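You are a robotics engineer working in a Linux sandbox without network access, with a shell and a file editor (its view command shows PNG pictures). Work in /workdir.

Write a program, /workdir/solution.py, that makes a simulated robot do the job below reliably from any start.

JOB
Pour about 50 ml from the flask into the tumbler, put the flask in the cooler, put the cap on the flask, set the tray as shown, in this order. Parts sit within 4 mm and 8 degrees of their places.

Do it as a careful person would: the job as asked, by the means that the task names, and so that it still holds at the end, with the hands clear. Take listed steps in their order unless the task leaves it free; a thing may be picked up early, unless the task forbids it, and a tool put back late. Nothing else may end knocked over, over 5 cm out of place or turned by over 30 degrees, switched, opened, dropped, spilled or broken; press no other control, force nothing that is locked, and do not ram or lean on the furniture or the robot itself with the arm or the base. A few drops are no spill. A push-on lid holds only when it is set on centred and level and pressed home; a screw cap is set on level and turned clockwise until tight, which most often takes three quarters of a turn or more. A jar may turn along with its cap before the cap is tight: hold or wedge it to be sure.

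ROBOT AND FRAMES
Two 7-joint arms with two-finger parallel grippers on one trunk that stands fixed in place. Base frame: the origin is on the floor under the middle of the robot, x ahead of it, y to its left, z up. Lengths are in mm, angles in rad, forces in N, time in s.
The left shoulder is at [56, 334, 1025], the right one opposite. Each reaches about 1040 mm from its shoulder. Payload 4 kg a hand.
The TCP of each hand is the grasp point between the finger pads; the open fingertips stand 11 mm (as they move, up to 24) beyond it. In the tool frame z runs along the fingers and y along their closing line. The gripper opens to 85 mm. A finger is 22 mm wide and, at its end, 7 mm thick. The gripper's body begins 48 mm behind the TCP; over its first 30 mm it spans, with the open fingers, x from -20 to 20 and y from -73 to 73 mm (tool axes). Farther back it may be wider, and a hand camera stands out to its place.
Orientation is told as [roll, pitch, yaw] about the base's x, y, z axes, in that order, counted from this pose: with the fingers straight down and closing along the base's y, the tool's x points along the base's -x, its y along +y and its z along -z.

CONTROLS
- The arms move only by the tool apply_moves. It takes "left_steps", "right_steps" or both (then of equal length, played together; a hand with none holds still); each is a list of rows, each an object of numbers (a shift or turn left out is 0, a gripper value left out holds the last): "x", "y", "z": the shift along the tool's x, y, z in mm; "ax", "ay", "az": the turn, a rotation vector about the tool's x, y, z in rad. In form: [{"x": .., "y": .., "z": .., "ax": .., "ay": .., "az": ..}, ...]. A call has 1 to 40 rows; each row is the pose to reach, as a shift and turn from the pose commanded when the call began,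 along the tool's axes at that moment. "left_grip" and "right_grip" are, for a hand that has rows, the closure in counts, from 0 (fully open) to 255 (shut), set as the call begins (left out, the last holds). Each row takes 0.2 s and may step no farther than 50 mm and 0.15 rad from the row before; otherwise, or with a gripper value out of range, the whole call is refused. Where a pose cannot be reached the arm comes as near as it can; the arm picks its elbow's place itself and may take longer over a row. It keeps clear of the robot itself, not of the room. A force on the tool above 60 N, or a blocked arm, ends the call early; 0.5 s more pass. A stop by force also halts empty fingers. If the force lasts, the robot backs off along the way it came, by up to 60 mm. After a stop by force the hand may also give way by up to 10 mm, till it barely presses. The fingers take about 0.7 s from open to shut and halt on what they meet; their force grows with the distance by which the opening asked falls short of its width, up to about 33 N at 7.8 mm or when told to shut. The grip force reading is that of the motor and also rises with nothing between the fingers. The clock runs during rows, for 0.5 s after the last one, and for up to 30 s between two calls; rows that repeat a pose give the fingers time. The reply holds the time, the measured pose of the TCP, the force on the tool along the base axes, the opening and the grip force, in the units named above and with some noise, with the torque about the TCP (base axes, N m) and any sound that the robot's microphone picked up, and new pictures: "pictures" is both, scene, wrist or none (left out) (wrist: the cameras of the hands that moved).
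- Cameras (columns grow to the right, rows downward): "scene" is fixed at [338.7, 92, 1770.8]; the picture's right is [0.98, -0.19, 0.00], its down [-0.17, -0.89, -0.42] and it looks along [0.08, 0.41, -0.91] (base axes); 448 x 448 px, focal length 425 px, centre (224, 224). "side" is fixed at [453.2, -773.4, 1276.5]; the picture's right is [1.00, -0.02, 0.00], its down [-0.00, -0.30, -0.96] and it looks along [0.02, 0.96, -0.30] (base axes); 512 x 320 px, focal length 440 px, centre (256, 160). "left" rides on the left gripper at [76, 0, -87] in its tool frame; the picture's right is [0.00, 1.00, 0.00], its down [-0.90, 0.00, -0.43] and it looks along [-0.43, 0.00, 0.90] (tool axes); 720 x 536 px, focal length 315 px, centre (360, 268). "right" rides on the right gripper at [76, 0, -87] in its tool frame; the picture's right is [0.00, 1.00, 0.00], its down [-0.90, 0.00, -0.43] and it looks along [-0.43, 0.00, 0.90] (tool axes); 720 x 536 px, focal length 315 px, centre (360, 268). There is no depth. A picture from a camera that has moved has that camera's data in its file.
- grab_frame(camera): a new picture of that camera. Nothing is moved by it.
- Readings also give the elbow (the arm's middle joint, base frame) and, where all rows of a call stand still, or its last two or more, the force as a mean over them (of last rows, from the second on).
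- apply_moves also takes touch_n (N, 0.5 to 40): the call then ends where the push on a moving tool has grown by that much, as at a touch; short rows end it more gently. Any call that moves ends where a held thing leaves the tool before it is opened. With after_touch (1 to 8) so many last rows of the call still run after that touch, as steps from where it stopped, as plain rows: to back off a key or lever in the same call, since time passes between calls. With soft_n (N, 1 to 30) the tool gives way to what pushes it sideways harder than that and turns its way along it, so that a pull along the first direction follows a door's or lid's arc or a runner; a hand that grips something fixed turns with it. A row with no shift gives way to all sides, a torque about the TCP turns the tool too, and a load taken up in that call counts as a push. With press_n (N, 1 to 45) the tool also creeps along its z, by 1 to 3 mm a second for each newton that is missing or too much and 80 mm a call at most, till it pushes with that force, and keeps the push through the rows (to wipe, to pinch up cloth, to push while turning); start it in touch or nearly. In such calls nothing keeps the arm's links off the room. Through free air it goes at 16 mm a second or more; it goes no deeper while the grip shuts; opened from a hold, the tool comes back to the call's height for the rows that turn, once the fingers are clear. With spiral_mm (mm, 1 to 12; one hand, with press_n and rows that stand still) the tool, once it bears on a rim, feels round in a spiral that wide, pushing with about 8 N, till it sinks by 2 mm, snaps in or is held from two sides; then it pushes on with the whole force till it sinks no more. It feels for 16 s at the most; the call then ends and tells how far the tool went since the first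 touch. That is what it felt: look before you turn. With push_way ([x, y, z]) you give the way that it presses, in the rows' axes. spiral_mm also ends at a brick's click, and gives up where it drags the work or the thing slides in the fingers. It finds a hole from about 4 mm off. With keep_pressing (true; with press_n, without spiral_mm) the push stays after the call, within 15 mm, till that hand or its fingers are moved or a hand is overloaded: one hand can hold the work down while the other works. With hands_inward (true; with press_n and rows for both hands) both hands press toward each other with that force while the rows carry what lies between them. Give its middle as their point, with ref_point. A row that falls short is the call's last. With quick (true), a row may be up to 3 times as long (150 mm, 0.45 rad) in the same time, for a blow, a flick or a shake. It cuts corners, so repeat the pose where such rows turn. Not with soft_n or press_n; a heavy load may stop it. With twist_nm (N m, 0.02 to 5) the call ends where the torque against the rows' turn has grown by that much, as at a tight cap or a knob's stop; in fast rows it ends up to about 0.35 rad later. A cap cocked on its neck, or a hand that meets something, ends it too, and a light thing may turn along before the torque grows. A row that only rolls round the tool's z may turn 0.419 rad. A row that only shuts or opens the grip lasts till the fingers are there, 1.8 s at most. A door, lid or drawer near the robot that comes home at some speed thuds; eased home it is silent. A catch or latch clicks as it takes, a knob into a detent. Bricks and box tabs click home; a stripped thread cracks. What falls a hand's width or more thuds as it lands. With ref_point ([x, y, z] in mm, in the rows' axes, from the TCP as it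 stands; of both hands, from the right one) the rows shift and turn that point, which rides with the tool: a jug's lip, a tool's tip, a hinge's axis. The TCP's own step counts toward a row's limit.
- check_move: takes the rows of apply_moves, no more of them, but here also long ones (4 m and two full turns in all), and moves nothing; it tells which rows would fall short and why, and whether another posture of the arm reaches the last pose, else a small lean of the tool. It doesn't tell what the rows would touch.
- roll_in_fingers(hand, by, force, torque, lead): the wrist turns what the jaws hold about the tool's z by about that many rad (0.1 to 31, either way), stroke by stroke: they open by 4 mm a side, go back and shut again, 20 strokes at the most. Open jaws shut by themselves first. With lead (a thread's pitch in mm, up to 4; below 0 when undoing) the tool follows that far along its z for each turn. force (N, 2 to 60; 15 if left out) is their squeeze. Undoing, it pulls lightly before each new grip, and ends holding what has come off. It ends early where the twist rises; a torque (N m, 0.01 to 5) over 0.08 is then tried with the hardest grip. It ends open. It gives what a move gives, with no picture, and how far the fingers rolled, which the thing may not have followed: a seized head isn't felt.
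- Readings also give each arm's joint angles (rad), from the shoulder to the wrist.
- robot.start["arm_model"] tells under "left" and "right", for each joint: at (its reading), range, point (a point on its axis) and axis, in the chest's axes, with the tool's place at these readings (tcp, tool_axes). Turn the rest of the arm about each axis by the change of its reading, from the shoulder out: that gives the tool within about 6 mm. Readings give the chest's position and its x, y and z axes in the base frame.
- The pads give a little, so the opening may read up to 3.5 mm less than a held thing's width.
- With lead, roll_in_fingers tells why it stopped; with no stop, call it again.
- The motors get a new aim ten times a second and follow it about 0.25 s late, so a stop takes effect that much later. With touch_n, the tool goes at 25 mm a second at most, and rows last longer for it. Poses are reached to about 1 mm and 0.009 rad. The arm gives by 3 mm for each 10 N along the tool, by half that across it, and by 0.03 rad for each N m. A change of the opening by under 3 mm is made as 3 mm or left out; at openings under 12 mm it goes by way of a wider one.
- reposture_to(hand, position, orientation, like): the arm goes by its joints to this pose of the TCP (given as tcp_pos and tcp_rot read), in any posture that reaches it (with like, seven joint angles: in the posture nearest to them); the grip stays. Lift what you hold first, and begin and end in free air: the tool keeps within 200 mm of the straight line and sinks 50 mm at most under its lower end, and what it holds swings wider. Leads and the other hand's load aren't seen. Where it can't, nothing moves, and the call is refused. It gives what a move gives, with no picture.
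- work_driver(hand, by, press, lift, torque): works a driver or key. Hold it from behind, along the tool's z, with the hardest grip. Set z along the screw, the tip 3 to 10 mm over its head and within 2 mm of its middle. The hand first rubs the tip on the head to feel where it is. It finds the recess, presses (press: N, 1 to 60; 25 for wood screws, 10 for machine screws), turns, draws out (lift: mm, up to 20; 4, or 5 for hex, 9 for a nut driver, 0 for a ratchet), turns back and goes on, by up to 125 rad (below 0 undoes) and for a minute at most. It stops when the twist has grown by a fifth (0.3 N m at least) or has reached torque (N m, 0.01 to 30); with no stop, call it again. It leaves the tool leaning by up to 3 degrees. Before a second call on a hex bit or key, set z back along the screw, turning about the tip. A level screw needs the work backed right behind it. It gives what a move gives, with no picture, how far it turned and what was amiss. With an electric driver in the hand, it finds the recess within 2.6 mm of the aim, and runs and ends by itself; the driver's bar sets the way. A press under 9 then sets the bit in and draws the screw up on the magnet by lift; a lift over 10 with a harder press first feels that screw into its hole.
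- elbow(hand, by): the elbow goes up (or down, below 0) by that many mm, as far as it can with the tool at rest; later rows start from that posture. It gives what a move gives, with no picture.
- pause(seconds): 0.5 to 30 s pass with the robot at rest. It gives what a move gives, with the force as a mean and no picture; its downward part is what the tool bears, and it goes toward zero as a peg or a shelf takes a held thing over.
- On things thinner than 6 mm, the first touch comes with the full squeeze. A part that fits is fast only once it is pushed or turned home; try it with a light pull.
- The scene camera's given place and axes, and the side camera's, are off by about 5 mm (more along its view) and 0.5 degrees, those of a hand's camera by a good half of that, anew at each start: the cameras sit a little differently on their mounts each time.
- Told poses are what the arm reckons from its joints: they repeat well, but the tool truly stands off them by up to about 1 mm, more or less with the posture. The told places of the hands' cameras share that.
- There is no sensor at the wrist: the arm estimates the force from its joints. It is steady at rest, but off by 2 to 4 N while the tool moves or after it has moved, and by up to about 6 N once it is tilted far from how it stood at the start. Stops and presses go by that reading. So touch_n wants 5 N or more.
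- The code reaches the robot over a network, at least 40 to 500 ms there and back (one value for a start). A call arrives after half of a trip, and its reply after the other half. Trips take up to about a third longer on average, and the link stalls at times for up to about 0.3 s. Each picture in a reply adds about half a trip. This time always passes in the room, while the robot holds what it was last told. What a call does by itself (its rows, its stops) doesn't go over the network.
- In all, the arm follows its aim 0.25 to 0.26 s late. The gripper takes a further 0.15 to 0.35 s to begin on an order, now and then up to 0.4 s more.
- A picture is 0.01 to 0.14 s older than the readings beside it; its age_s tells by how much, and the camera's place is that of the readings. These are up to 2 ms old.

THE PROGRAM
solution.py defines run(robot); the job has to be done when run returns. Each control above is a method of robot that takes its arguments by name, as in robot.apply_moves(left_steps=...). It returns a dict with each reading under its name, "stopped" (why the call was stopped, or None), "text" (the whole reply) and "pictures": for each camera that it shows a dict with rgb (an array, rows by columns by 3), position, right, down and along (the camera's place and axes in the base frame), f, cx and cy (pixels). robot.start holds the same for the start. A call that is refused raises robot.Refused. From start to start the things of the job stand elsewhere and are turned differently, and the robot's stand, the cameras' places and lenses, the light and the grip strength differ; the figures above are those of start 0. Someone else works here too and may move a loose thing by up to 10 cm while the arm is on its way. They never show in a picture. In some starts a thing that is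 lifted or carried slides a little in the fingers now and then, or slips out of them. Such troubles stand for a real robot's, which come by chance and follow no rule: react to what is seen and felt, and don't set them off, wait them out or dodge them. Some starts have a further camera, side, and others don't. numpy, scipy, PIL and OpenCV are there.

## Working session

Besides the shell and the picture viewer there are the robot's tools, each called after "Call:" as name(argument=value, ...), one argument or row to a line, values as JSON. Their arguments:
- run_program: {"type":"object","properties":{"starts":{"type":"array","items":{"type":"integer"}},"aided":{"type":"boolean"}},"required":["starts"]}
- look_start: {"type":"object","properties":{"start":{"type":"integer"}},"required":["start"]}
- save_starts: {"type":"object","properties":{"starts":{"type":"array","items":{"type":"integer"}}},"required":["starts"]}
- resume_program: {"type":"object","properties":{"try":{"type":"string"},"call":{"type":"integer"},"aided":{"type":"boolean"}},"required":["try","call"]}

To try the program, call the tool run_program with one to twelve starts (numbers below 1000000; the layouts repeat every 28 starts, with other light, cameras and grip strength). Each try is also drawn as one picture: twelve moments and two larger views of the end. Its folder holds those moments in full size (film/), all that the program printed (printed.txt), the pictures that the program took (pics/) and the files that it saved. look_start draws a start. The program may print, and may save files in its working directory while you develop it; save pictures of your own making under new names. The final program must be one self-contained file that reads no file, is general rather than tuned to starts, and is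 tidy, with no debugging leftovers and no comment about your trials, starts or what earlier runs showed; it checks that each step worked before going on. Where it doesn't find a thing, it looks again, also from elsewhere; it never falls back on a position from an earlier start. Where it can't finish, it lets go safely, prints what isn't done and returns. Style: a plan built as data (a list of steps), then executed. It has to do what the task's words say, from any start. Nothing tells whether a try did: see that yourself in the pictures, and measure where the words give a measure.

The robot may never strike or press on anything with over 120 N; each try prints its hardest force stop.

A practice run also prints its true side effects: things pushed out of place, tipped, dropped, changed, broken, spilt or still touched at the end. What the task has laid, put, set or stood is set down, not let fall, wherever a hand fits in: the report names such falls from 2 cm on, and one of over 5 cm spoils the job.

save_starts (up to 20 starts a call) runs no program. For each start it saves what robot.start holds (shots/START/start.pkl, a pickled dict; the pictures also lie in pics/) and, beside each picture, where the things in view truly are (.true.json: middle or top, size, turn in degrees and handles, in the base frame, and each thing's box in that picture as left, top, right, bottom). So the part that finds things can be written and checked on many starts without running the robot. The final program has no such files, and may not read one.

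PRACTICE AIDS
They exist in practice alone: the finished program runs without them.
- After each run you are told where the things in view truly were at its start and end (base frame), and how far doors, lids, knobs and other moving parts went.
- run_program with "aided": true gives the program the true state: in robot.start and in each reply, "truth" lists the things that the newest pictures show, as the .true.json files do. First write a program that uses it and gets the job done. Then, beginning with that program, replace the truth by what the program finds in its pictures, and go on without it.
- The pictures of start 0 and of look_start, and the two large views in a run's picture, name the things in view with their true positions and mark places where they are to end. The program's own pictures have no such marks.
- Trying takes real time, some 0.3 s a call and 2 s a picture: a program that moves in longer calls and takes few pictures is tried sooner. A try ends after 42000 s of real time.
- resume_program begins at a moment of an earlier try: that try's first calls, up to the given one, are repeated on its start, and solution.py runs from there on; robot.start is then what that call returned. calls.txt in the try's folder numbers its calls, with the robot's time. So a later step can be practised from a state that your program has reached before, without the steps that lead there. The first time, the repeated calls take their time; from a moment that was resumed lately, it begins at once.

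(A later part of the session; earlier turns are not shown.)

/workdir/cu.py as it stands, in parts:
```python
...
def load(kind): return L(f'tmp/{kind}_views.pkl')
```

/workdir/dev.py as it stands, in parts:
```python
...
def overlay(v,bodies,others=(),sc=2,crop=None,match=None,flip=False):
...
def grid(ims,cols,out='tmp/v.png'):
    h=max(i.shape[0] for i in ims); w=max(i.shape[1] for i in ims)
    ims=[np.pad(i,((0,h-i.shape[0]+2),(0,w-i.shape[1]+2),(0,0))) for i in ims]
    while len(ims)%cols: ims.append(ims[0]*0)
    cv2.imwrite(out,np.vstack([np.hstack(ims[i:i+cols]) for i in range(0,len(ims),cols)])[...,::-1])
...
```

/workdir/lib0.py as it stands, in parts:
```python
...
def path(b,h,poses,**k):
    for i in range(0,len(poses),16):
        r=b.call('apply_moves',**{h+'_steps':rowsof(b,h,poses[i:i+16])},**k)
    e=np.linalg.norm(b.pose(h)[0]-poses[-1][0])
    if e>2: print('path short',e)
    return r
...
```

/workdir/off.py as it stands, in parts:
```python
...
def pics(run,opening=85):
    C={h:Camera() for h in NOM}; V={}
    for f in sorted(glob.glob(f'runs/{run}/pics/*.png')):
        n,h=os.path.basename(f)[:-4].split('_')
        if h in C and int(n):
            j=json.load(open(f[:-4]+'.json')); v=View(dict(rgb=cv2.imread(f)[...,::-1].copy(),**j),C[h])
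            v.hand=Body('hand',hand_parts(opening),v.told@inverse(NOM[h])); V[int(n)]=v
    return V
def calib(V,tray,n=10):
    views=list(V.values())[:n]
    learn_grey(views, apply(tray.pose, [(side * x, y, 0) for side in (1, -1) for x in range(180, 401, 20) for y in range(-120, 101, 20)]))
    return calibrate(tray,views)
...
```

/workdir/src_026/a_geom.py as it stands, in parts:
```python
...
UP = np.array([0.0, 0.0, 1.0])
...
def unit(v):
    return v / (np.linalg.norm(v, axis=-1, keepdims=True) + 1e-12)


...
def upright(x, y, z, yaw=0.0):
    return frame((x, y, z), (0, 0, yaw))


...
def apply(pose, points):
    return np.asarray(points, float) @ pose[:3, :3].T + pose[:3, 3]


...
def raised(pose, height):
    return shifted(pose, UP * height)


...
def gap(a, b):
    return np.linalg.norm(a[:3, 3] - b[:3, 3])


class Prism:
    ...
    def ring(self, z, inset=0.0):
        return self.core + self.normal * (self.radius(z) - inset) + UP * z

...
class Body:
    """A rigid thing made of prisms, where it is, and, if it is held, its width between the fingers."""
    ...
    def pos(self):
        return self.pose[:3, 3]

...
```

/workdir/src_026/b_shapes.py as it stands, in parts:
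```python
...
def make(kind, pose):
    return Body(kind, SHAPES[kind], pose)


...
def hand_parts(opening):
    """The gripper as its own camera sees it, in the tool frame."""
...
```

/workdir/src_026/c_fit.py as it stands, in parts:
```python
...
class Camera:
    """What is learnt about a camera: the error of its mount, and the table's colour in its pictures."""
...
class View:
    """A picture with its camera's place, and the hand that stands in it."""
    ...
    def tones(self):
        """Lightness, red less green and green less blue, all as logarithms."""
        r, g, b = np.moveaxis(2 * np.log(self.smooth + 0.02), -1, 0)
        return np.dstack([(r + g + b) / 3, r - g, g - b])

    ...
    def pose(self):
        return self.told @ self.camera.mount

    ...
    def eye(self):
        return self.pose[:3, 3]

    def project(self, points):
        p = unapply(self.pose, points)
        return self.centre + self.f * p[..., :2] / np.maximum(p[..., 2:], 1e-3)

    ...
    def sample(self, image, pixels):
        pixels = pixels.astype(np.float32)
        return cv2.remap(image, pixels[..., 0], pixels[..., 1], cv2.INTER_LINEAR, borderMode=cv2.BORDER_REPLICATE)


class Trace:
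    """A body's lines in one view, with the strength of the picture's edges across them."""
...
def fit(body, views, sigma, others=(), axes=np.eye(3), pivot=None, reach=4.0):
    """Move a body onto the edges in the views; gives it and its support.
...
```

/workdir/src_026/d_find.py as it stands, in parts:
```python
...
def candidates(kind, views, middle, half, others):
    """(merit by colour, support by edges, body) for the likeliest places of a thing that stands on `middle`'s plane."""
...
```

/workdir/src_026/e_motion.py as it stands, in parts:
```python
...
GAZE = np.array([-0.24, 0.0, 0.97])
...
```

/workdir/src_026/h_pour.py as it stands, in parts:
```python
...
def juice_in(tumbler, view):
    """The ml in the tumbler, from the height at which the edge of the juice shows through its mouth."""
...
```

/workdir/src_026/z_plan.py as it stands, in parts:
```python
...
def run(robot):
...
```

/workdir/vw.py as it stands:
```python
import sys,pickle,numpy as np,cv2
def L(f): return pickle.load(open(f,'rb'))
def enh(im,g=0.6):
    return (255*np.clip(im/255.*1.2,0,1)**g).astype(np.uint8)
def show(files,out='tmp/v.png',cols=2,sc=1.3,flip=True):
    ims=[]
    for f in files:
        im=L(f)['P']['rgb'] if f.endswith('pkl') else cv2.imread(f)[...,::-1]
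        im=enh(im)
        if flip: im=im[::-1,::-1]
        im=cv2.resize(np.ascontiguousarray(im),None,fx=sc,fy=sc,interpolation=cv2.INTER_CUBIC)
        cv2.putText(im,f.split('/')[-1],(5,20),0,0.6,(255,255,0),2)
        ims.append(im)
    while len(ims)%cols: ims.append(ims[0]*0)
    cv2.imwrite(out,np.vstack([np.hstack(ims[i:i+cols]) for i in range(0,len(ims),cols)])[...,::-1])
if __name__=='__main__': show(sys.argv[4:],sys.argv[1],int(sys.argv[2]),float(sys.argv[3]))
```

```bash
cd /workdir && sed -n '/^def track_flask/,/^def [a-z_]*(/p' src/c_fit.py src/d_find.py | head -50; grep -n "^def \|^class " src/a_geom.py src/c_fit.py src/d_find.py
```

```text
def track_flask(flask, view, axes, pinch):
    """The held flask, moved between the pads if its faint rims then lie clearly better on the picture's edges."""
    rims = [apply(flask.pose, rim.ring(rim.z1)) for rim in FLASK_RIMS]
    points = np.vstack(rims)
    tx, ty = np.vstack([unit(np.roll(pixels, 1, 0) - np.roll(pixels, -1, 0)) for pixels in map(view.project, rims)]).T
    grey = cv2.GaussianBlur(view.smooth.mean(-1), (0, 0), 1.0)
    slopes = [cv2.Sobel(grey, cv2.CV_32F, dx, 1 - dx, scale=1 / 8) for dx in (1, 0)]
    shifts = np.mgrid[-6:6.1:0.4, -0.6:0.7:0.4, -14:4.3:0.7].reshape(3, -1).T
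    choices = []
    for tilt in np.arange(-14, 15) * 0.01:
        turn = turned(np.eye(4), axes[:, 1] * tilt, pinch)
        pixels = view.project(apply(turn, points) + (shifts @ axes.T)[:, None])
        dx, dy = (view.sample(slope, pixels) for slope in slopes)
        merit = np.clip((np.abs(dx * ty - dy * tx) - np.abs(dx * tx + dy * ty)) / 0.006, 0, 1).mean(1)
        merit -= 0.006 * np.abs(shifts[:, 0]) + 0.002 * np.abs(shifts[:, 2]) + 0.25 * abs(tilt)
        choices.append((merit.max(), shifted(turn @ flask.pose, axes @ shifts[merit.argmax()])))
        if tilt == 0:
            choices.append((merit[np.abs(shifts).max(1) < 2.2].max() + 0.06, flask.pose))
    return flask.at(max(choices, key=first)[1])


def calibrate(tray, views):
src/a_geom.py:18:def unit(v):
src/a_geom.py:22:def wrap(angle):
src/a_geom.py:26:def frame(pos=(0, 0, 0), rot=(0, 0, 0)):
src/a_geom.py:35:def upright(x, y, z, yaw=0.0):
src/a_geom.py:39:def inverse(pose):
src/a_geom.py:43:def apply(pose, points):
src/a_geom.py:47:def unapply(pose, points):
src/a_geom.py:51:def shifted(pose, by):
src/a_geom.py:55:def raised(pose, height):
src/a_geom.py:59:def turned(pose, rotvec, pivot):
src/a_geom.py:63:def rotvec_of(matrix):
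src/a_geom.py:67:def yaw_of(pose):
src/a_geom.py:71:def tilt_of(pose):
src/a_geom.py:75:def gap(a, b):
src/a_geom.py:79:class Prism:
src/a_geom.py:192:class Body:
src/c_fit.py:8:def tool_pose(reading, hand):
src/c_fit.py:13:class Camera:
src/c_fit.py:20:class View:
src/c_fit.py:68:class Trace:
src/c_fit.py:115:def solve_step(jacobian, offset, weight, sigma, so_far, spread):
src/c_fit.py:126:def support(traces):
src/c_fit.py:135:def fit(body, views, sigma, others=(), axes=np.eye(3), pivot=None, reach=4.0):
src/c_fit.py:162:def best_guess(traces, jacobians, sigma, reach):
src/c_fit.py:177:def track(body, view, axes, pinch, taken, doubt):
src/c_fit.py:192:def track_flask(flask, view, axes, pinch):
src/c_fit.py:213:def calibrate(tray, views):
src/d_find.py:22:def patch(inner, outer, half=(0, 0), at=(0, 0)):
src/d_find.py:54:def learn_grey(views, spots=None):
src/d_find.py:69:def likeness(view, colour):
src/d_find.py:76:def search(kind, views, middle, half, yaws=(0.0,), covers=(), count=1):
src/d_find.py:111:def best_views(body, views, others, count=4):
src/d_find.py:119:def candidates(kind, views, middle, half, others):
src/d_find.py:148:def telling(view, colour, others):
src/d_find.py:153:def carve(colour, views, corner, table, others):
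src/d_find.py:171:def fillings(kind, volume, corner, count):
src/d_find.py:206:def colour_share(body, views, others):
src/d_find.py:220:def unrest(body, others):
src/d_find.py:229:def guesses(kind, views, spot, table, others):
src/d_find.py:249:def fallen(kind, views, spot, table, others):
```

```bash
cd /workdir && cat > dips.py <<'E'
from pv import *
from multiprocessing import Pool
def truth(n):
    T={}
    for f in glob.glob(f'shots/{n%28}/pics/*.true.json'):
        for t in json.load(open(f))['things']: T[t['name']]=t
    return T
def one(run):
    T=truth(int(run.split('start')[1])); t=T['bamboo drinks tray']
    V=pics(run,50); K=list(V); V={k:V[k] for k in K[:40]}
    tray,s=calib(V,make('tray',upright(*t['centre'][:2],740,np.radians(t['yaw']))))
    K=list(V); seq=[]
    for a,b in zip(K,K[1:]):
        if gap(V[a].told,V[b].told)<8 and V[a].hand.pose[2,3]>870 and b-a>=6: seq+=[a,b]
    seq=sorted(set(seq)); out=[]; body=None
    if not seq: return run,'none'
    for k in seq[:6]:
        v=V[k]
        if body is None:
            c=candidates('tumbler',[v],upright(*v.eye[:2],740),(170,170),[])
            p=np.array(T['tumbler']['centre'][:2]); body=make('tumbler',upright(*p,740))
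            b1,s1=fit(body,[v],(2.5,2.5,.4,0,0,0),reach=8.)
            if s1<.45 and c: body=c[0][2]
        body,s=fit(body,[v],(2.5,2.5,.4,0,0,0),reach=8.); out.append('%d:%.0f(%.2f)'%(k,juice_in(body,v),s))
    return run,' '.join(out),[l for l in open(f'runs/{run}/printed.txt') if 'holds' in l]
if __name__=='__main__':
    R=sorted(os.path.basename(r) for p in sys.argv[1:] for r in glob.glob(f'runs/{p}_*'))
    with Pool(4) as P:
        for o in P.imap(one,R): print(*o,flush=True)
E
nproc; timeout 570 python dips.py 023 028
```

```text
2
023_start224 67:0(0.79) 76:38(0.77) 83:46(0.79) 91:51(0.76) ['The tumbler holds about 51 ml.\n']
023_start225 67:0(0.73) 74:45(0.69) 82:49(0.67) ['The tumbler holds about 49 ml.\n']
023_start226 90:0(0.82) 98:45(0.79) 107:46(0.80) 115:51(0.80) ['The tumbler holds about 51 ml.\n']
023_start227 85:0(0.85) 92:45(0.81) 100:47(0.78) 107:51(0.80) ['The tumbler holds about 51 ml.\n']
023_start228 94:0(0.82) 103:43(0.80) 111:48(0.80) ['The tumbler holds about 48 ml.\n']
023_start229 86:0(0.78) 93:37(0.76) 101:49(0.73) ['The tumbler holds about 49 ml.\n']
023_start230 83:0(0.83) 92:42(0.79) 101:50(0.78) ['The tumbler holds about 50 ml.\n']
023_start231 78:0(0.81) 85:44(0.75) 93:48(0.74) ['The tumbler holds about 48 ml.\n']
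023_start232 71:0(0.76) 78:30(0.71) 86:46(0.70) ['The tumbler holds about 47 ml.\n']
023_start233 67:0(0.82) 76:30(0.80) 83:46(0.79) 91:50(0.79) ['The tumbler holds about 50 ml.\n']
023_start234 87:0(0.83) 94:46(0.78) ['The tumbler holds about 48 ml.\n']
023_start235 71:0(0.76) 78:42(0.72) 86:49(0.70) ['The tumbler holds about 49 ml.\n']
028_start236 105:0(0.85) 112:45(0.82) 120:48(0.82) ['The tumbler holds about 48 ml.\n']
028_start237 86:0(0.84) 94:47(0.81) ['The tumbler holds about 47 ml.\n']
028_start238 85:0(0.80) 93:45(0.81) 100:49(0.78) ['The tumbler holds about 49 ml.\n']
028_start239 82:0(0.80) 91:42(0.78) 98:48(0.76) ['The tumbler holds about 48 ml.\n']
028_start240 64:0(0.83) 73:0(0.82) 80:51(0.79) ['The tumbler holds about 50 ml.\n']
028_start241 83:0(0.68) 90:41(0.66) 98:40(0.57) 105:56(0.58) ['The tumbler holds about 60 ml.\n']
028_start242 79:0(0.83) 86:44(0.79) 94:49(0.80) ['The tumbler holds about 49 ml.\n']
028_start243 81:0(0.80) 89:36(0.78) 96:49(0.77) ['The tumbler holds about 49 ml.\n']
028_start244 109:0(0.83) 117:43(0.77) 124:47(0.77) ['The tumbler holds about 47 ml.\n']
028_start245 79:0(0.85) 86:42(0.84) 94:49(0.82) ['The tumbler holds about 49 ml.\n']
028_start246 109:0(0.81) 116:41(0.78) 123:46(0.79) 130:51(0.76) ['The tumbler holds about 51 ml.\n']
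028_start247 85:0(0.79) 93:45(0.74) 101:47(0.75) ['The tumbler holds about 47 ml.\n']
```

```bash
cd /workdir && python - <<'E'
s=open('dips.py').read()
s=s.replace("body,s=fit(body,[v],(2.5,2.5,.4,0,0,0),reach=8.); out.append('%d:%.0f(%.2f)'%(k,juice_in(body,v),s))",
"body,s=fit(body,[v],(2.5,2.5,.4,0,0,0),reach=8.); b0=body if not out else b0; out.append('%.1f/%.1f(%.1f)'%(juice_in(body,v),juice_in(b0,v),gap(b0.pose,body.pose)))")
open('dips2.py','w').write(s)
E
timeout 570 python dips2.py 023 028 | cut -c1-110
```

```text
023_start224 0.0/0.0(0.0) 38.4/37.6(0.3) 46.4/45.9(0.2) 51.5/50.2(0.5) ['The tumbler holds about 51 ml.\n']
023_start225 0.0/0.0(0.0) 45.1/48.5(1.3) 49.3/51.9(1.0) ['The tumbler holds about 49 ml.\n']
023_start226 0.0/0.0(0.0) 44.7/44.7(0.1) 45.9/45.5(0.3) 51.5/50.6(0.4) ['The tumbler holds about 51 ml.\n']
023_start227 0.0/0.0(0.0) 45.1/44.7(0.3) 46.8/45.5(0.4) 51.0/51.0(0.2) ['The tumbler holds about 51 ml.\n']
023_start228 0.0/0.0(0.0) 43.0/43.0(0.1) 48.1/47.6(0.2) ['The tumbler holds about 48 ml.\n']
023_start229 0.0/0.0(0.0) 36.8/37.2(1.1) 48.9/50.2(1.1) ['The tumbler holds about 49 ml.\n']
023_start230 0.0/0.0(0.0) 42.2/42.6(0.1) 49.8/50.2(0.3) ['The tumbler holds about 50 ml.\n']
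023_start231 0.0/0.0(0.0) 43.8/42.2(0.4) 47.6/46.8(0.3) ['The tumbler holds about 48 ml.\n']
023_start232 0.0/0.0(0.0) 29.9/29.1(0.2) 46.4/46.8(0.2) ['The tumbler holds about 47 ml.\n']
023_start233 0.0/0.0(0.0) 29.9/30.7(0.4) 46.4/46.8(0.5) 49.8/49.8(0.5) ['The tumbler holds about 50 ml.\n']
023_start234 0.0/0.0(0.0) 45.9/46.4(0.3) ['The tumbler holds about 48 ml.\n']
023_start235 0.0/0.0(0.0) 42.2/41.8(0.1) 48.9/48.9(0.1) ['The tumbler holds about 49 ml.\n']
028_start236 0.0/0.0(0.0) 44.7/43.8(0.5) 48.5/47.6(0.4) ['The tumbler holds about 48 ml.\n']
028_start237 0.0/0.0(0.0) 46.8/45.9(0.3) ['The tumbler holds about 47 ml.\n']
028_start238 0.0/0.0(0.0) 45.1/45.9(0.5) 49.3/50.2(0.6) ['The tumbler holds about 49 ml.\n']
028_start239 0.0/0.0(0.0) 41.8/41.8(0.2) 48.5/47.6(0.4) ['The tumbler holds about 48 ml.\n']
028_start240 0.0/0.0(0.0) 0.0/0.0(0.5) 50.6/51.5(0.5) ['The tumbler holds about 50 ml.\n']
028_start241 0.0/0.0(0.0) 40.5/40.1(0.2) 39.7/44.7(1.5) 55.8/58.8(1.2) ['The tumbler holds about 60 ml.\n']
028_start242 0.0/0.0(0.0) 44.3/44.3(0.1) 48.9/48.5(0.1) ['The tumbler holds about 49 ml.\n']
028_start243 0.0/0.0(0.0) 36.4/36.4(0.1) 48.9/48.1(0.3) ['The tumbler holds about 49 ml.\n']
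028_start244 0.0/0.0(0.0) 43.0/43.0(0.3) 47.2/46.8(0.2) ['The tumbler holds about 47 ml.\n']
028_start245 0.0/0.0(0.0) 41.8/41.3(0.3) 48.9/48.9(0.2) ['The tumbler holds about 49 ml.\n']
028_start246 0.0/0.0(0.0) 40.5/39.7(0.4) 46.4/45.1(0.3) 51.0/49.8(0.5) ['The tumbler holds about 51 ml.\n']
028_start247 0.0/0.0(0.0) 45.1/44.7(0.1) 46.8/46.8(0.2) ['The tumbler holds about 47 ml.\n']
```

```bash
cd /workdir && sed -n 42,66p runs/028_start240/calls.txt | tr '\n' ';'; python - <<'E'
from pv import *
V=pics('028_start240',50); print(list(V)[:16]); ims=[]
for k in list(V)[5:13]:
    im=cv2.resize(enh(V[k].rgb),None,fx=.46,fy=.46,interpolation=cv2.INTER_AREA)[::-1,::-1].copy(); cv2.putText(im,str(k),(3,15),0,.5,(255,255,0),1); ims.append(im)
grid(ims,4)
E
```

```text
42 95.8 s apply_moves;43 100.8 s apply_moves;44 102.8 s apply_moves;45 104.4 s apply_moves;46 104.6 s grab_frame;47 106.6 s check_move;48 114.5 s apply_moves;49 114.6 s grab_frame;50 119.7 s apply_moves;51 126.2 s apply_moves;52 129.8 s apply_moves;53 132.3 s elbow;54 132.5 s check_move;55 133.4 s apply_moves;56 133.5 s grab_frame;57 139.2 s apply_moves;58 145.6 s apply_moves;59 149.3 s apply_moves;60 149.9 s check_move;61 150.8 s apply_moves;62 150.9 s grab_frame;63 152.2 s check_move;64 157.6 s apply_moves;65 157.8 s grab_frame;66 159.8 s apply_moves;[10, 14, 17, 21, 24, 28, 31, 35, 39, 53, 59, 64, 73, 80, 84, 87]
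```

View /workdir/tmp/v.png

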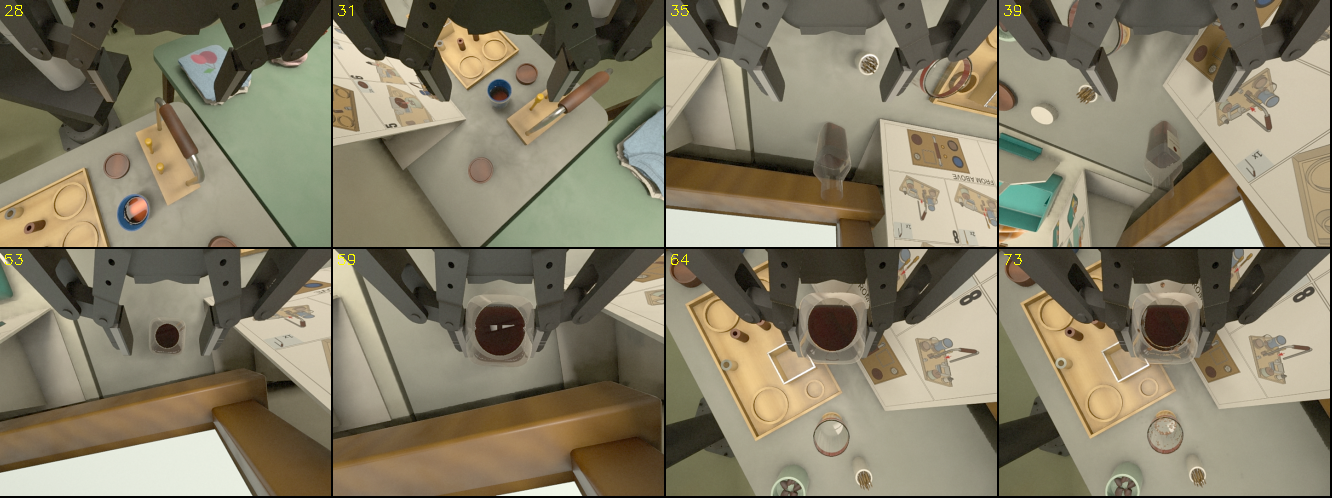

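```bash
cd /workdir && python - <<'E'
from pv import *
V=pics('028_start240',50); ims=[]
for k in (64,73,80):
    v=V[k]; x,y=v.project(np.array([618,367,785.])); im=cv2.getRectSubPix(v.rgb,(140,140),(float(x),float(y))); ims.append(cv2.resize(im,None,fx=3,fy=3,interpolation=cv2.INTER_CUBIC)[::-1,::-1].copy())
for k in (64,73,80):
    ims.append(cv2.resize(V[k].rgb[230:470,240:480],(420,420),interpolation=cv2.INTER_CUBIC)[::-1,::-1].copy())
grid(ims,3)
E
```

```text
(no output)
```

View /workdir/tmp/v.png

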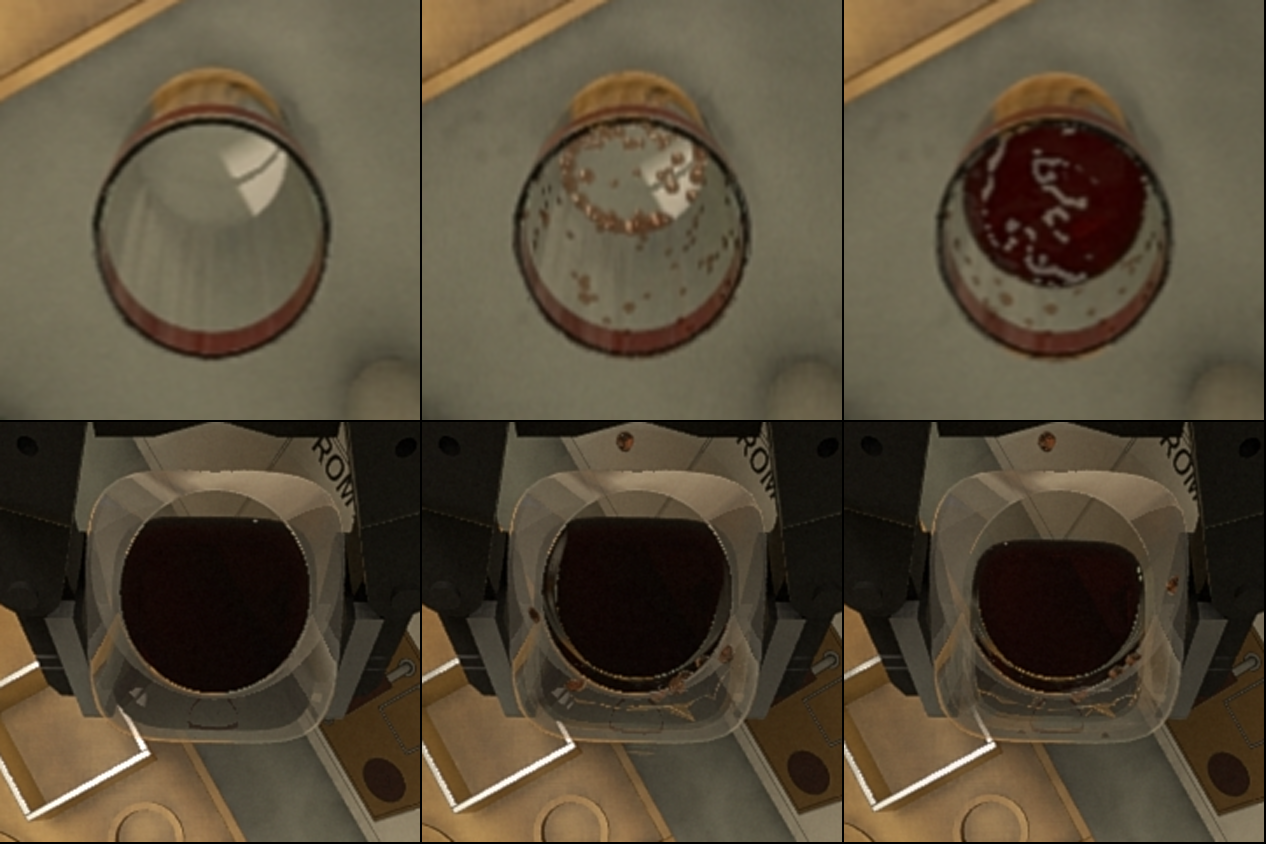

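```bash
cd /workdir && sed -n 105,146p src/d_find.py && sed -n 18,66p src/d_find.py && cat > gg.py <<'E'
from dips import *
def gviews(run):
    T=truth(int(run.split('start')[1])); t=T['bamboo drinks tray']
    V=pics(run,85); K=list(V); V={k:V[k] for k in K[:22]}
    tray,s=calib(V,make('tray',upright(*t['centre'][:2],740,np.radians(t['yaw']))),n=5)
    f=T['flask']; P=np.array([*f['centre'][:2],800.])
    G=[k for k,v in V.items() if np.linalg.norm(v.project(P)-(360,200))<170 and np.linalg.norm(v.eye-P)<330 and .6<np.arccos(-v.hand.pose[2,2])]
    return V,tray,upright(*f['centre'][:2],740,np.radians(f['yaw'])),G
if __name__=='__main__':
    V,tray,pose,G=gviews(sys.argv[1]); print(list(V),G); G=G[:2] if len(sys.argv)<3 else list(map(int,sys.argv[2:]))
    views=[V[k] for k in G]; R=[]
    for lv in range(30,110,8):
        j,s=fit(make('juice',raised(pose,lv)),views,(5,5,8,0,0,.08),[tray],reach=10.); print(lv,round(s,2),(j.pos-pose[:3,3]).round(1)); R.append((s,j))
    R.sort(key=lambda r:-r[0]); ims=[]
    for v in views:
        x,y=v.project(pose[:3,3]+UP*70); ims.append(cv2.resize(cv2.getRectSubPix(enh(v.rgb),(200,200),(float(x),float(y))),None,fx=2,fy=2,interpolation=cv2.INTER_CUBIC)[::-1,::-1].copy())
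    ims+=[overlay(v,[R[0][1]],crop=400,flip=True) for v in views]
    grid(ims,4)
E
python gg.py 028_start240 35 39
```

```text
        at = np.unravel_index(best.argmax(), best.shape)
        out.append((float(best[at]), make(kind, middle @ upright(x[at], y[at], 0, yaws[turn[at]]))))
        best[np.hypot(x - x[at], y - y[at]) < rim * CELL * 0.7] = -9
    return out


def best_views(body, views, others, count=4):
    """The views that show most of a body."""
    def shown(view):
        points = body.lines(view.eye, [*others, view.hand] if view.hand else others)[:, :3]
        return view.shows(view.project(points)).sum() / np.linalg.norm(view.eye - body.pos)
    return sorted(views, key=shown, reverse=True)[:count]


def candidates(kind, views, middle, half, others):
    """(merit by colour, support by edges, body) for the likeliest places of a thing that stands on `middle`'s plane."""
    turns = np.arange({"block": 48, "handle": 24}.get(kind, 1)) * np.pi / 24
    if kind == "juice":
        found = [(merit, body.at(body.pose @ upright(0, 0, 0, yaw))) for level in (40, 52, 64, 76)
                 for merit, body in search(kind, views, raised(middle, level), half, turns, others, 2)
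                 for yaw in (0, 0.52, 1.05)]
    else:
        found = search(kind, views, middle, half, turns, others, 5)
    sigma = (5, 5, 6 if kind == "juice" else 0, 0, 0, {"juice": 0.15, "block": 0.05, "handle": 0.05}.get(kind, 0))
    out = []
    for merit, body in found:
        if merit > 0.25:
            chosen = best_views(body, views, others)
            body, backing = fit(body, chosen, sigma, others, reach=7.0)
            rival = {"saucer": "lid", "lid": "saucer"}.get(kind)
            if not rival or fit(make(rival, body.pose), chosen, sigma, others)[1] < backing:
                out.append((merit, backing, body))
    return sorted(out, key=lambda choice: -choice[0] - 2 * choice[1])


# ---------------------------------------------------------------- finding a thing that has fallen

HUES = {"stirrer": "yellow", "handle": "wood", "saucer": "wood", "lid": "wood", "cap": "white", "picks": "white",
        "pot": "mint"}
VOXEL = 2.5
SPACE = np.array([320.0, 320.0, 200.0])

SHEARS = {"wood": 0.35}
SOFTNESS = np.array([0.15, 0.04, 0.05], np.float32)


def patch(inner, outer, half=(0, 0), at=(0, 0)):
    """Level points that lie between two distances from a point or from a rectangle's rim."""
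    step = 1.0 if max(half) < 50 else CELL
    x, y = np.meshgrid(*(np.arange(-h - max(outer, 0), h + max(outer, 0) + 0.1, step) for h in half))
    distance = Prism(0, 1, half=half).outside(np.dstack([x, y, 0 * x]))
    return np.dstack([x, y])[(distance >= inner) & (distance <= outer)] + at


# What tells each kind: (colour, weight, height, where).
SIGNS = {
    "tray": [("bamboo", 1, 12, patch(-90, -3, (145, 90))), ("bamboo", -1, 12, patch(6, 26, (145, 90)))],
    "table": [("grey", 1, 0, patch(-30, -4, (460, 225))), ("grey", -1, 0, patch(2, 12, (460, 225)))],
    "leaflet": [("white", 0.5, 8, patch(-9, 0, (208, 4), (0, 6))), ("white", -0.5, 0, patch(-9, 0, (208, 4), (0, -8))),
                ("white", 0.5, 60, np.vstack([patch(-9, 0, (4, 20), (x, 30)) for x in (-204, 204)])),
                ("white", -0.5, 60, np.vstack([patch(-9, 0, (4, 20), (x, 30)) for x in (-218, 218)]))],
    "block": [("bamboo", 1, 32, patch(-40, -2, (38, 85))), ("bamboo", -0.7, 32, patch(12, 22, (38, 85))),
              ("brown", 0.5, 170, patch(-9, 0, (6, 38), (-18, 0)))],
    "saucer": [("brown", 1, 14, patch(0, 27)), ("brown", -1, 14, patch(33, 38))],
    "lid": [("brown", 1, 11, patch(0, 27)), ("brown", -1, 11, patch(33, 38))],
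    "cup": [("blue", 1, 60, patch(23, 26)), ("blue", -0.7, 68, patch(30, 35))],
    "tumbler": [("red", 1.6, 61, patch(26, 27)), ("red", -1, 61, patch(32, 36))],
    "pot": [("mint", 1.2, 35, patch(26, 28)), ("mint", -0.7, 36, patch(32, 36))],
    "picks": [("white", 1.4, 38, patch(11.5, 13)), ("white", -0.7, 39, patch(17, 21)),
              ("white", -0.7, 50, patch(0, 6))],
    "cap": [("white", 1, 16, patch(0, 17)), ("white", -1, 16, patch(22, 27))],
    "juice": [("wine", 1, 0, patch(0, 22)), ("wine", -0.7, 0, patch(32, 38)), ("grey", -0.4, 0, patch(0, 22)),
              ("grey", 0.4, 0, patch(38, 46))],
    "handle": [("brown", 1.2, 170, patch(-9, 0, (6, 38))), ("brown", -1, 170, patch(10, 16, (6, 38)))],
    "stirrer": [("yellow", 1.2, 100, patch(0, 4.5)), ("yellow", -1, 100, patch(9, 13))],
}


def learn_grey(views, spots=None):
    """Take the table's colour from these spots on it, or else from the brighter pixels."""
    for camera in {view.camera for view in views}:
        tones = []
        for view in (view for view in views if view.camera is camera):
            free = view.uncovered(())
            if spots is None:
                low, high = np.percentile(view.tones[..., 0], (60, 85))
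                tones.append(view.tones[(view.tones[..., 0] > low) & (view.tones[..., 0] < high) & (free > 0)])
            else:
                pixels = view.project(spots)[None]
                tones.append(view.sample(view.tones, pixels)[view.sample(free, pixels) > 0.9])
        camera.grey = np.median(np.vstack(tones), axis=0)
[10, 14, 17, 21, 24, 28, 31, 35, 39, 53, 59, 64, 73, 80, 84, 87, 92, 96, 108, 112, 115, 118] [35, 39, 53, 59]
30 0.26 [-7.7 -2.5 19.4]
38 0.24 [ 2.3 -2.3 39.6]
46 0.2 [ 1.7 -3.3 49.4]
54 0.21 [ 2.7 -1.4 51.8]
62 0.36 [ 2.4 -1.6 70.4]
70 0.34 [-0.2 -1.6 70.5]
78 0.39 [ 0.5 -1.  71.7]
86 0.3 [ 2.7 -2.3 93.9]
94 0.35 [ 2.5 -1.5 92.1]
102 0.35 [ 2.5 -1.5 92.2]
```

View /workdir/tmp/v.png

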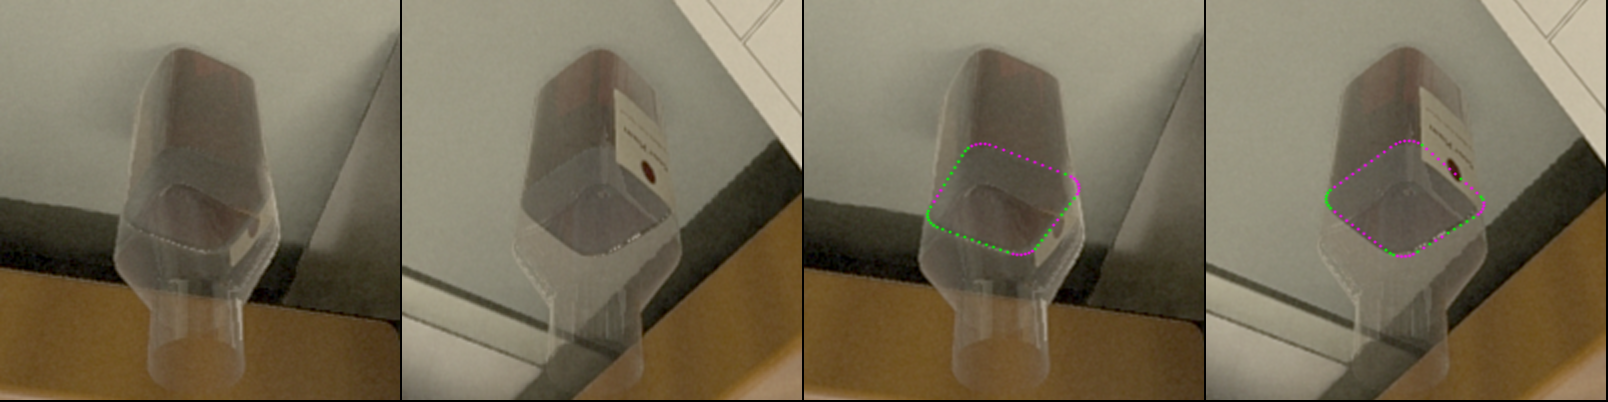

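```bash
cd /workdir && cat > gg2.py <<'E'
from gg import *
def one(run):
    V,tray,pose,G=gviews(run)
    # the last two leaning views before the hand comes close
    G=[k for k in G if np.linalg.norm(V[k].eye-pose[:3,3]-UP*60)>205]
    G=[k for k in G if np.linalg.norm(V[k].eye-pose[:3,3]-UP*60)<310 and np.arccos(-V[k].hand.pose[2,2])>.7][:2]
    views=[V[k] for k in G]; R={}
    if len(G)<2: return run,G
    pickle.dump((G,pose,tray.pose,[(v.camera.mount.copy(),v.camera.grey) for v in views]),open(f'tmp/g_{run}.pkl','wb'))
    for lv in range(30,104,8):
        j,s=fit(make('juice',raised(pose,lv)),views,(5,5,8,0,0,.08),[tray],reach=10.); k=round((j.pos[2]-740)/4)*4
        if s>R.get(k,(0,))[0]: R[k]=(s,j.pos[2]-740)
    return run,G,' '.join('%.0f:%.2f'%(l,s) for s,l in sorted(R.values(),reverse=True)[:5])
if __name__=='__main__':
    R=sorted(os.path.basename(r) for p in sys.argv[1:] for r in glob.glob(f'runs/{p}_*'))
    with Pool(2) as P:
        for o in P.imap(one,R): print(*o,flush=True)
E
timeout 570 python gg2.py 023 028; sed -n 13,175p src/c_fit.py
```

```text
023_start224 [35, 40] 68:0.55 64:0.47 76:0.36 43:0.31 38:0.29
023_start225 [36, 42] 60:0.47 76:0.31 93:0.30 40:0.25
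023_start226 [61, 75] 58:0.62 58:0.61 38:0.37 81:0.36 96:0.34
023_start227 [50, 55] 53:0.52 59:0.35 83:0.32 46:0.27 90:0.26
023_start228 [63, 69] 65:0.46 70:0.44 76:0.44 57:0.35 39:0.33
023_start229 [53, 59] 59:0.52 67:0.48 47:0.44 75:0.37 84:0.33
023_start230 [50, 56] 63:0.54 62:0.53 94:0.41 42:0.40 78:0.33
023_start231 [49, 63] 71:0.60 53:0.35 46:0.35 47:0.33 34:0.33
023_start232 [40]
023_start233 [35, 41] 76:0.48 73:0.47 17:0.35 63:0.34 97:0.31
023_start234 [54, 60] 56:0.44 50:0.36 44:0.33 70:0.29 100:0.26
023_start235 [36, 56] 60:0.40 62:0.37 68:0.32 17:0.29 77:0.25
028_start236 [80]
028_start237 [53, 59] 64:0.64 91:0.37 49:0.34 81:0.33 39:0.31
028_start238 [52, 58] 62:0.59 47:0.42 38:0.40 89:0.39
028_start239 [50, 56] 65:0.49 52:0.47 88:0.38 82:0.33 91:0.30
028_start240 [35, 39] 72:0.39 92:0.35 19:0.26 40:0.24 52:0.21
028_start241 [54, 71] 72:0.54 67:0.51 65:0.46 19:0.40 37:0.35
028_start242 [50, 64] 62:0.54 60:0.48 57:0.36 66:0.36 94:0.31
028_start243 [35, 54] 74:0.60 74:0.57 43:0.37 94:0.37 49:0.35
028_start244 [78, 84] 58:0.45 57:0.43 30:0.32 39:0.32 69:0.32
028_start245 [50, 64] 70:0.48 65:0.43 78:0.38 94:0.31 36:0.30
028_start246 [77, 83] 60:0.50 53:0.40 74:0.36 93:0.34 104:0.31
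028_start247 [52, 58] 59:0.48 58:0.39 85:0.35 39:0.31 92:0.28
class Camera:
    """What is learnt about a camera: the error of its mount, and the table's colour in its pictures."""

    def __init__(self):
        self.mount, self.grey = np.eye(4), None


class View:
    """A picture with its camera's place, and the hand that stands in it."""

    def __init__(self, picture, camera, hand=None):
        self.rgb = np.asarray(picture["rgb"])
        self.smooth = cv2.GaussianBlur(np.sqrt(self.rgb.astype(np.float32) / 255), (0, 0), 0.7)
        axes = np.array([picture[k] for k in ("right", "down", "along")], float).T
        self.told = frame(picture["position"], Rotation.from_matrix(axes).as_matrix())
        self.camera, self.hand = camera, hand
        self.f, self.centre = picture["f"], np.array([picture["cx"], picture["cy"]]) - 0.5

    def tones(self):
        """Lightness, red less green and green less blue, all as logarithms."""
        r, g, b = np.moveaxis(2 * np.log(self.smooth + 0.02), -1, 0)
        return np.dstack([(r + g + b) / 3, r - g, g - b])

    @property
    def pose(self):
        return self.told @ self.camera.mount

    @property
    def eye(self):
        return self.pose[:3, 3]

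    def project(self, points):
        p = unapply(self.pose, points)
        return self.centre + self.f * p[..., :2] / np.maximum(p[..., 2:], 1e-3)

    def shows(self, pixels, border=3):
        return ((pixels > border) & (pixels < np.array(self.rgb.shape[1::-1]) - 1 - border)).all(-1)

    def uncovered(self, bodies):
        """1 for the pixels that neither the hand nor these bodies cover."""
        mask = np.ones(self.rgb.shape[:2], np.uint8)
        for body in list(bodies) + ([self.hand] if self.hand else []):
            for part in body.parts:
                points = apply(body.pose, part.skin(20.0))
                pixels = self.project(points[unapply(self.pose, points)[:, 2] > 15])
                if len(pixels) > 2 and not part.clear:
                    cv2.fillConvexPoly(mask, cv2.convexHull(pixels.astype(np.int32)), 0)
        return np.pad(cv2.erode(mask, np.ones((5, 5)))[1:-1, 1:-1], 1).astype(np.float32)

    def sample(self, image, pixels):
        pixels = pixels.astype(np.float32)
        return cv2.remap(image, pixels[..., 0], pixels[..., 1], cv2.INTER_LINEAR, borderMode=cv2.BORDER_REPLICATE)


class Trace:
    """A body's lines in one view, with the strength of the picture's edges across them."""

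    STEP = 0.5

    def __init__(self, view, body, others, reach):
        rows = body.lines(view.eye, list(others) + ([view.hand] if view.hand else []))
        rows = rows[view.shows(view.project(rows[:, :3]))]
        self.view, self.points = view, rows[:, :3]
        self.pixels = view.project(self.points)
        along = unit(view.project(self.points + rows[:, 3:6] * 0.1) - self.pixels)
        self.normal = along[:, ::-1] * (1, -1)
        self.bright = np.sign(((view.project(self.points + rows[:, 6:] * 0.1) - self.pixels) * self.normal).sum(1))
        camera = view.pose
        p = unapply(camera, self.points)
        slope = np.c_[self.normal, -(self.normal * p[:, :2]).sum(1) / p[:, 2]] * view.f / p[:, 2:]
        self.push = slope @ camera[:3, :3].T
        self.scale = view.f / p[:, 2]
        count = int(np.ceil(reach / self.STEP)) + 2
        self.offsets = np.arange(-count, count + 1) * self.STEP
        self.strength = np.zeros((len(rows), len(self.offsets)))
        if len(rows):
            line = self.pixels[:, None] + self.offsets[:, None] * self.normal[:, None]
            profile = sum(view.sample(view.smooth, line + along[:, None] * k) for k in (-1, 0, 1)) / 3
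            change = np.gradient(profile, self.STEP, axis=1)
            light = change.mean(-1)
            strength = np.sqrt(light ** 2 + 4 * change.var(-1))
            self.strength = np.where(self.bright[:, None] * light < 0, 0, strength)

    def __len__(self):
        return len(self.points)

    def jacobian(self, pivot):
        """Pixels across each line for a shift of the body and for a turn about the pivot."""
        return np.c_[self.push, np.cross(self.points - pivot, self.push)]

    def match(self, spread):
        """Offset and weight of the likeliest edge across each point."""
        s = self.strength
        peak = (s[:, 1:-1] >= s[:, :-2]) & (s[:, 1:-1] > s[:, 2:])
        merit = peak * np.minimum(s[:, 1:-1], 0.04) * np.exp(-0.5 * (self.offsets[1:-1] / spread) ** 2)
        best = merit.argmax(1) + 1
        a, b, c = (s[np.arange(len(s)), best + k] for k in (-1, 0, 1))
        offset = self.offsets[best] + self.STEP * np.clip(0.5 * (a - c) / (a - 2 * b + c - 1e-9), -1, 1)
        return offset, (merit.max(1) > 0) * np.clip((b - 0.004) / 0.012, 0, 1)


def solve_step(jacobian, offset, weight, sigma, so_far, spread):
    """A robust least-squares step, with each value drawn back to 0 as by its sigma."""
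    prior = 1 / np.maximum(sigma, 1e-7) ** 2
    step = np.zeros(len(sigma))
    for _ in range(4):
        w = weight / (1 + ((offset - jacobian @ step) / (0.5 * spread)) ** 2) ** 2
        normal = (jacobian.T * w) @ jacobian + np.diag(prior)
        step = np.linalg.solve(normal, jacobian.T @ (w * offset) - prior * so_far)
    return step, normal


def support(traces):
    """The share of the traced points that have an edge close by."""
    found = 0.0
    for trace in traces:
        offset, weight = trace.match(1.5)
        found += (weight * np.exp(-0.5 * (offset / 0.9) ** 2)).sum()
    return found / (sum(map(len, traces)) + 8)


def fit(body, views, sigma, others=(), axes=np.eye(3), pivot=None, reach=4.0):
    """Move a body onto the edges in the views; gives it and its support.

    sigma tells how far it may shift along and turn about the axes (through the pivot).
    """
    pivot = body.pos if pivot is None else pivot
    sigma, total = np.array(sigma, float), np.zeros(6)
    free = sigma > 0
    basis = np.kron(np.eye(2), axes)[:, free]
    start = body.pose
    scales = [view.f / np.linalg.norm(view.eye - body.pos) for view in views]
    for spread in (None, 2.0, 1.5, 1.0, 1.0, 0.8):
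        traces = [Trace(view, body, others, 1.5 * reach * scale if spread is None else 4)
                  for view, scale in zip(views, scales)]
        traces = [trace for trace in traces if len(trace) > 3]
        if not traces:
            return body, 0.0
        jacobians = [trace.jacobian(pivot + axes @ total[:3]) @ basis for trace in traces]
        if spread is None:
            total[free] = best_guess(traces, jacobians, sigma[free], reach)
        else:
            offset, weight = np.hstack([trace.match(spread) for trace in traces])
            total[free] += solve_step(np.vstack(jacobians), offset, weight, sigma[free], total[free], spread)[0]
        body = body.at(shifted(turned(start, axes @ total[3:], pivot), axes @ total[:3]))
    return body, support([Trace(trace.view, body, others, 3) for trace in traces])


def best_guess(traces, jacobians, sigma, reach):
    """The step, out of a cloud of steps, that puts the lines on the strongest edges."""
    lever = np.sqrt((np.vstack(jacobians) ** 2).mean(0)) / np.mean([trace.scale.mean() for trace in traces])
    span = np.minimum(2 * sigma, reach / np.maximum(1.5 * lever, 1e-6))
    steps = CLOUD[:, :len(sigma)] * span
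    merit = -0.01 * ((steps / sigma) ** 2).sum(1) * sum(map(len, traces))
    for trace, jacobian in zip(traces, jacobians):
        s = np.clip(trace.strength / 0.03, 0, 1)
        s = cv2.GaussianBlur(s.astype(np.float32), (0, 1), 1.5)
        every = max(1, len(trace) // 150)
        index = np.clip(np.rint((steps @ jacobian[::every].T - trace.offsets[0]) / trace.STEP), 0, s.shape[1] - 1)
        merit += every * s[np.arange(0, len(s), every), index.astype(int)].sum(1)
    return steps[merit.argmax()]
```

```bash
cd /workdir && cat > gg3.py <<'E'
from gg import *
def one(run):
    V,tray,pose,_=gviews(run); P=pose[:3,3]+UP*60; K=list(V)
    def aimed(k): 
        v=V[k]; h=v.hand.pose; return np.linalg.norm(np.cross(unit(P-v.eye),h[:3,:3]@GAZE))<.33 and 200<np.linalg.norm(v.eye-P)<340 and np.arccos(-h[2,2])>.45
    G=next(([a,b] for a,b in zip(K,K[1:]) if aimed(a) and aimed(b)),None)
    if not G: return run,None
    views=[V[k] for k in G]; C=[]
    for lv in range(30,104,8):
        j,s=fit(make('juice',raised(pose,lv)),views,(5,5,8,0,0,.08),[tray],reach=10.); C.append((s,j.pose))
    pickle.dump((G,pose,C,[(dict(rgb=v.rgb,position=v.pose[:3,3],right=v.pose[:3,0],down=v.pose[:3,1],along=v.pose[:3,2],f=v.f,cx=v.centre[0]+.5,cy=v.centre[1]+.5),v.camera.grey,v.hand.pose) for v in views]),open(f'tmp/g_{run}.pkl','wb'))
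    return run,G
if __name__=='__main__':
    R=sorted(os.path.basename(r) for p in sys.argv[1:] for r in glob.glob(f'runs/{p}_*'))
    with Pool(2) as P:
        for o in P.imap(one,R): print(*o,end='; ',flush=True)
E
rm -f tmp/g_0*.pkl; timeout 500 python gg3.py 023 028
cat > gg4.py <<'E'
from dev import *
def load(f):
    G,pose,C,VV=L(f); views=[]
    for p,g,h in VV:
        c=Camera(); c.grey=g; views.append(View(p,c,Body('hand',hand_parts(85),h)))
    return pose,C,views
def contrast(body,views,cap):
    T=[Trace(v,body,[],1) for v in views]
    return np.concatenate([np.minimum(t.strength[:,2:-2].max(1),cap) for t in T]).mean()/cap
def step(body,views):
    out=[]
    for v in views:
        part=body.parts[0]; ins,outs=(v.sample(v.tones[...,0],v.project(apply(body.pose,part.ring(0,i)))[None])[0] for i in (2.5,-2.5))
        out.append(np.clip(outs-ins,-.5,.5))
    return np.mean(out)
if __name__=='__main__':
  for f in sorted(glob.glob('tmp/g_0*.pkl')):
    pose,C,views=load(f); o=f[12:-4]
    for name,fn in (('sup',lambda s,b:s),('c.06',lambda s,b:contrast(b,views,.06)),('step',lambda s,b:step(b,views))):
        R=sorted(((fn(s,make('juice',p)),p[2,3]-740) for s,p in C),reverse=True); far=[r for r in R if abs(r[1]-R[0][1])>7]
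        o+=' | %s %.0f:%.2f %.0f:%.2f'%(name,R[0][1],R[0][0],far[0][1],far[0][0])
    print(o)
E
echo; python gg4.py
```

```text
023_start224 [35, 40]; 023_start225 [36, 42]; 023_start226 [61, 75]; 023_start227 [50, 55]; 023_start228 [63, 69]; 023_start229 [53, 59]; 023_start230 [50, 56]; 023_start231 [45, 49]; 023_start232 [35, 40]; 023_start233 [35, 41]; 023_start234 [54, 60]; 023_start235 [36, 56]; 028_start236 [75, 80]; 028_start237 [53, 59]; 028_start238 [52, 58]; 028_start239 [50, 56]; 028_start240 [35, 39]; 028_start241 [48, 54]; 028_start242 [46, 50]; 028_start243 [35, 54]; 028_start244 [78, 84]; 028_start245 [50, 64]; 028_start246 [77, 83]; 028_start247 [52, 58]; 
art224 | sup 68:0.55 76:0.36 | c.06 67:0.58 76:0.28 | step 68:0.35 43:0.24
art225 | sup 60:0.47 76:0.31 | c.06 61:0.50 41:0.30 | step 61:0.35 76:0.17
art226 | sup 58:0.62 38:0.37 | c.06 58:0.74 81:0.37 | step 58:0.37 30:0.23
art227 | sup 53:0.52 83:0.32 | c.06 53:0.63 46:0.33 | step 53:0.38 46:0.24
art228 | sup 65:0.46 76:0.44 | c.06 65:0.62 76:0.50 | step 65:0.36 76:0.30
art229 | sup 59:0.52 67:0.48 | c.06 60:0.62 67:0.57 | step 60:0.37 67:0.35
art230 | sup 63:0.54 94:0.41 | c.06 62:0.66 78:0.35 | step 62:0.34 42:0.19
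art231 | sup 71:0.50 63:0.50 | c.06 64:0.64 72:0.60 | step 64:0.36 72:0.35
art232 | sup 67:0.54 94:0.37 | c.06 67:0.65 46:0.37 | step 68:0.37 45:0.24
art233 | sup 76:0.48 17:0.35 | c.06 73:0.59 63:0.37 | step 73:0.37 63:0.21
art234 | sup 56:0.44 44:0.33 | c.06 56:0.43 70:0.33 | step 56:0.24 70:0.21
art235 | sup 60:0.40 68:0.32 | c.06 62:0.47 77:0.29 | step 62:0.31 17:0.17
art236 | sup 52:0.58 35:0.42 | c.06 52:0.64 35:0.42 | step 52:0.30 35:0.22
art237 | sup 64:0.64 91:0.37 | c.06 64:0.79 39:0.41 | step 64:0.39 39:0.24
art238 | sup 62:0.59 47:0.42 | c.06 62:0.76 47:0.36 | step 62:0.38 47:0.25
art239 | sup 65:0.49 52:0.47 | c.06 66:0.62 52:0.50 | step 66:0.37 52:0.29
art240 | sup 72:0.39 92:0.35 | c.06 70:0.36 19:0.29 | step 19:0.20 70:0.19
art241 | sup 71:0.51 55:0.47 | c.06 71:0.54 51:0.46 | step 51:0.34 69:0.32
art242 | sup 56:0.48 47:0.45 | c.06 62:0.66 44:0.49 | step 62:0.37 44:0.28
art243 | sup 74:0.60 43:0.37 | c.06 74:0.76 94:0.40 | step 74:0.40 61:0.23
art244 | sup 58:0.45 30:0.32 | c.06 61:0.50 69:0.38 | step 61:0.30 69:0.20
art245 | sup 70:0.48 78:0.38 | c.06 70:0.66 78:0.41 | step 70:0.32 78:0.19
art246 | sup 60:0.50 74:0.36 | c.06 60:0.67 52:0.41 | step 60:0.31 52:0.23
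art247 | sup 59:0.48 85:0.35 | c.06 59:0.63 85:0.32 | step 58:0.37 30:0.19
```

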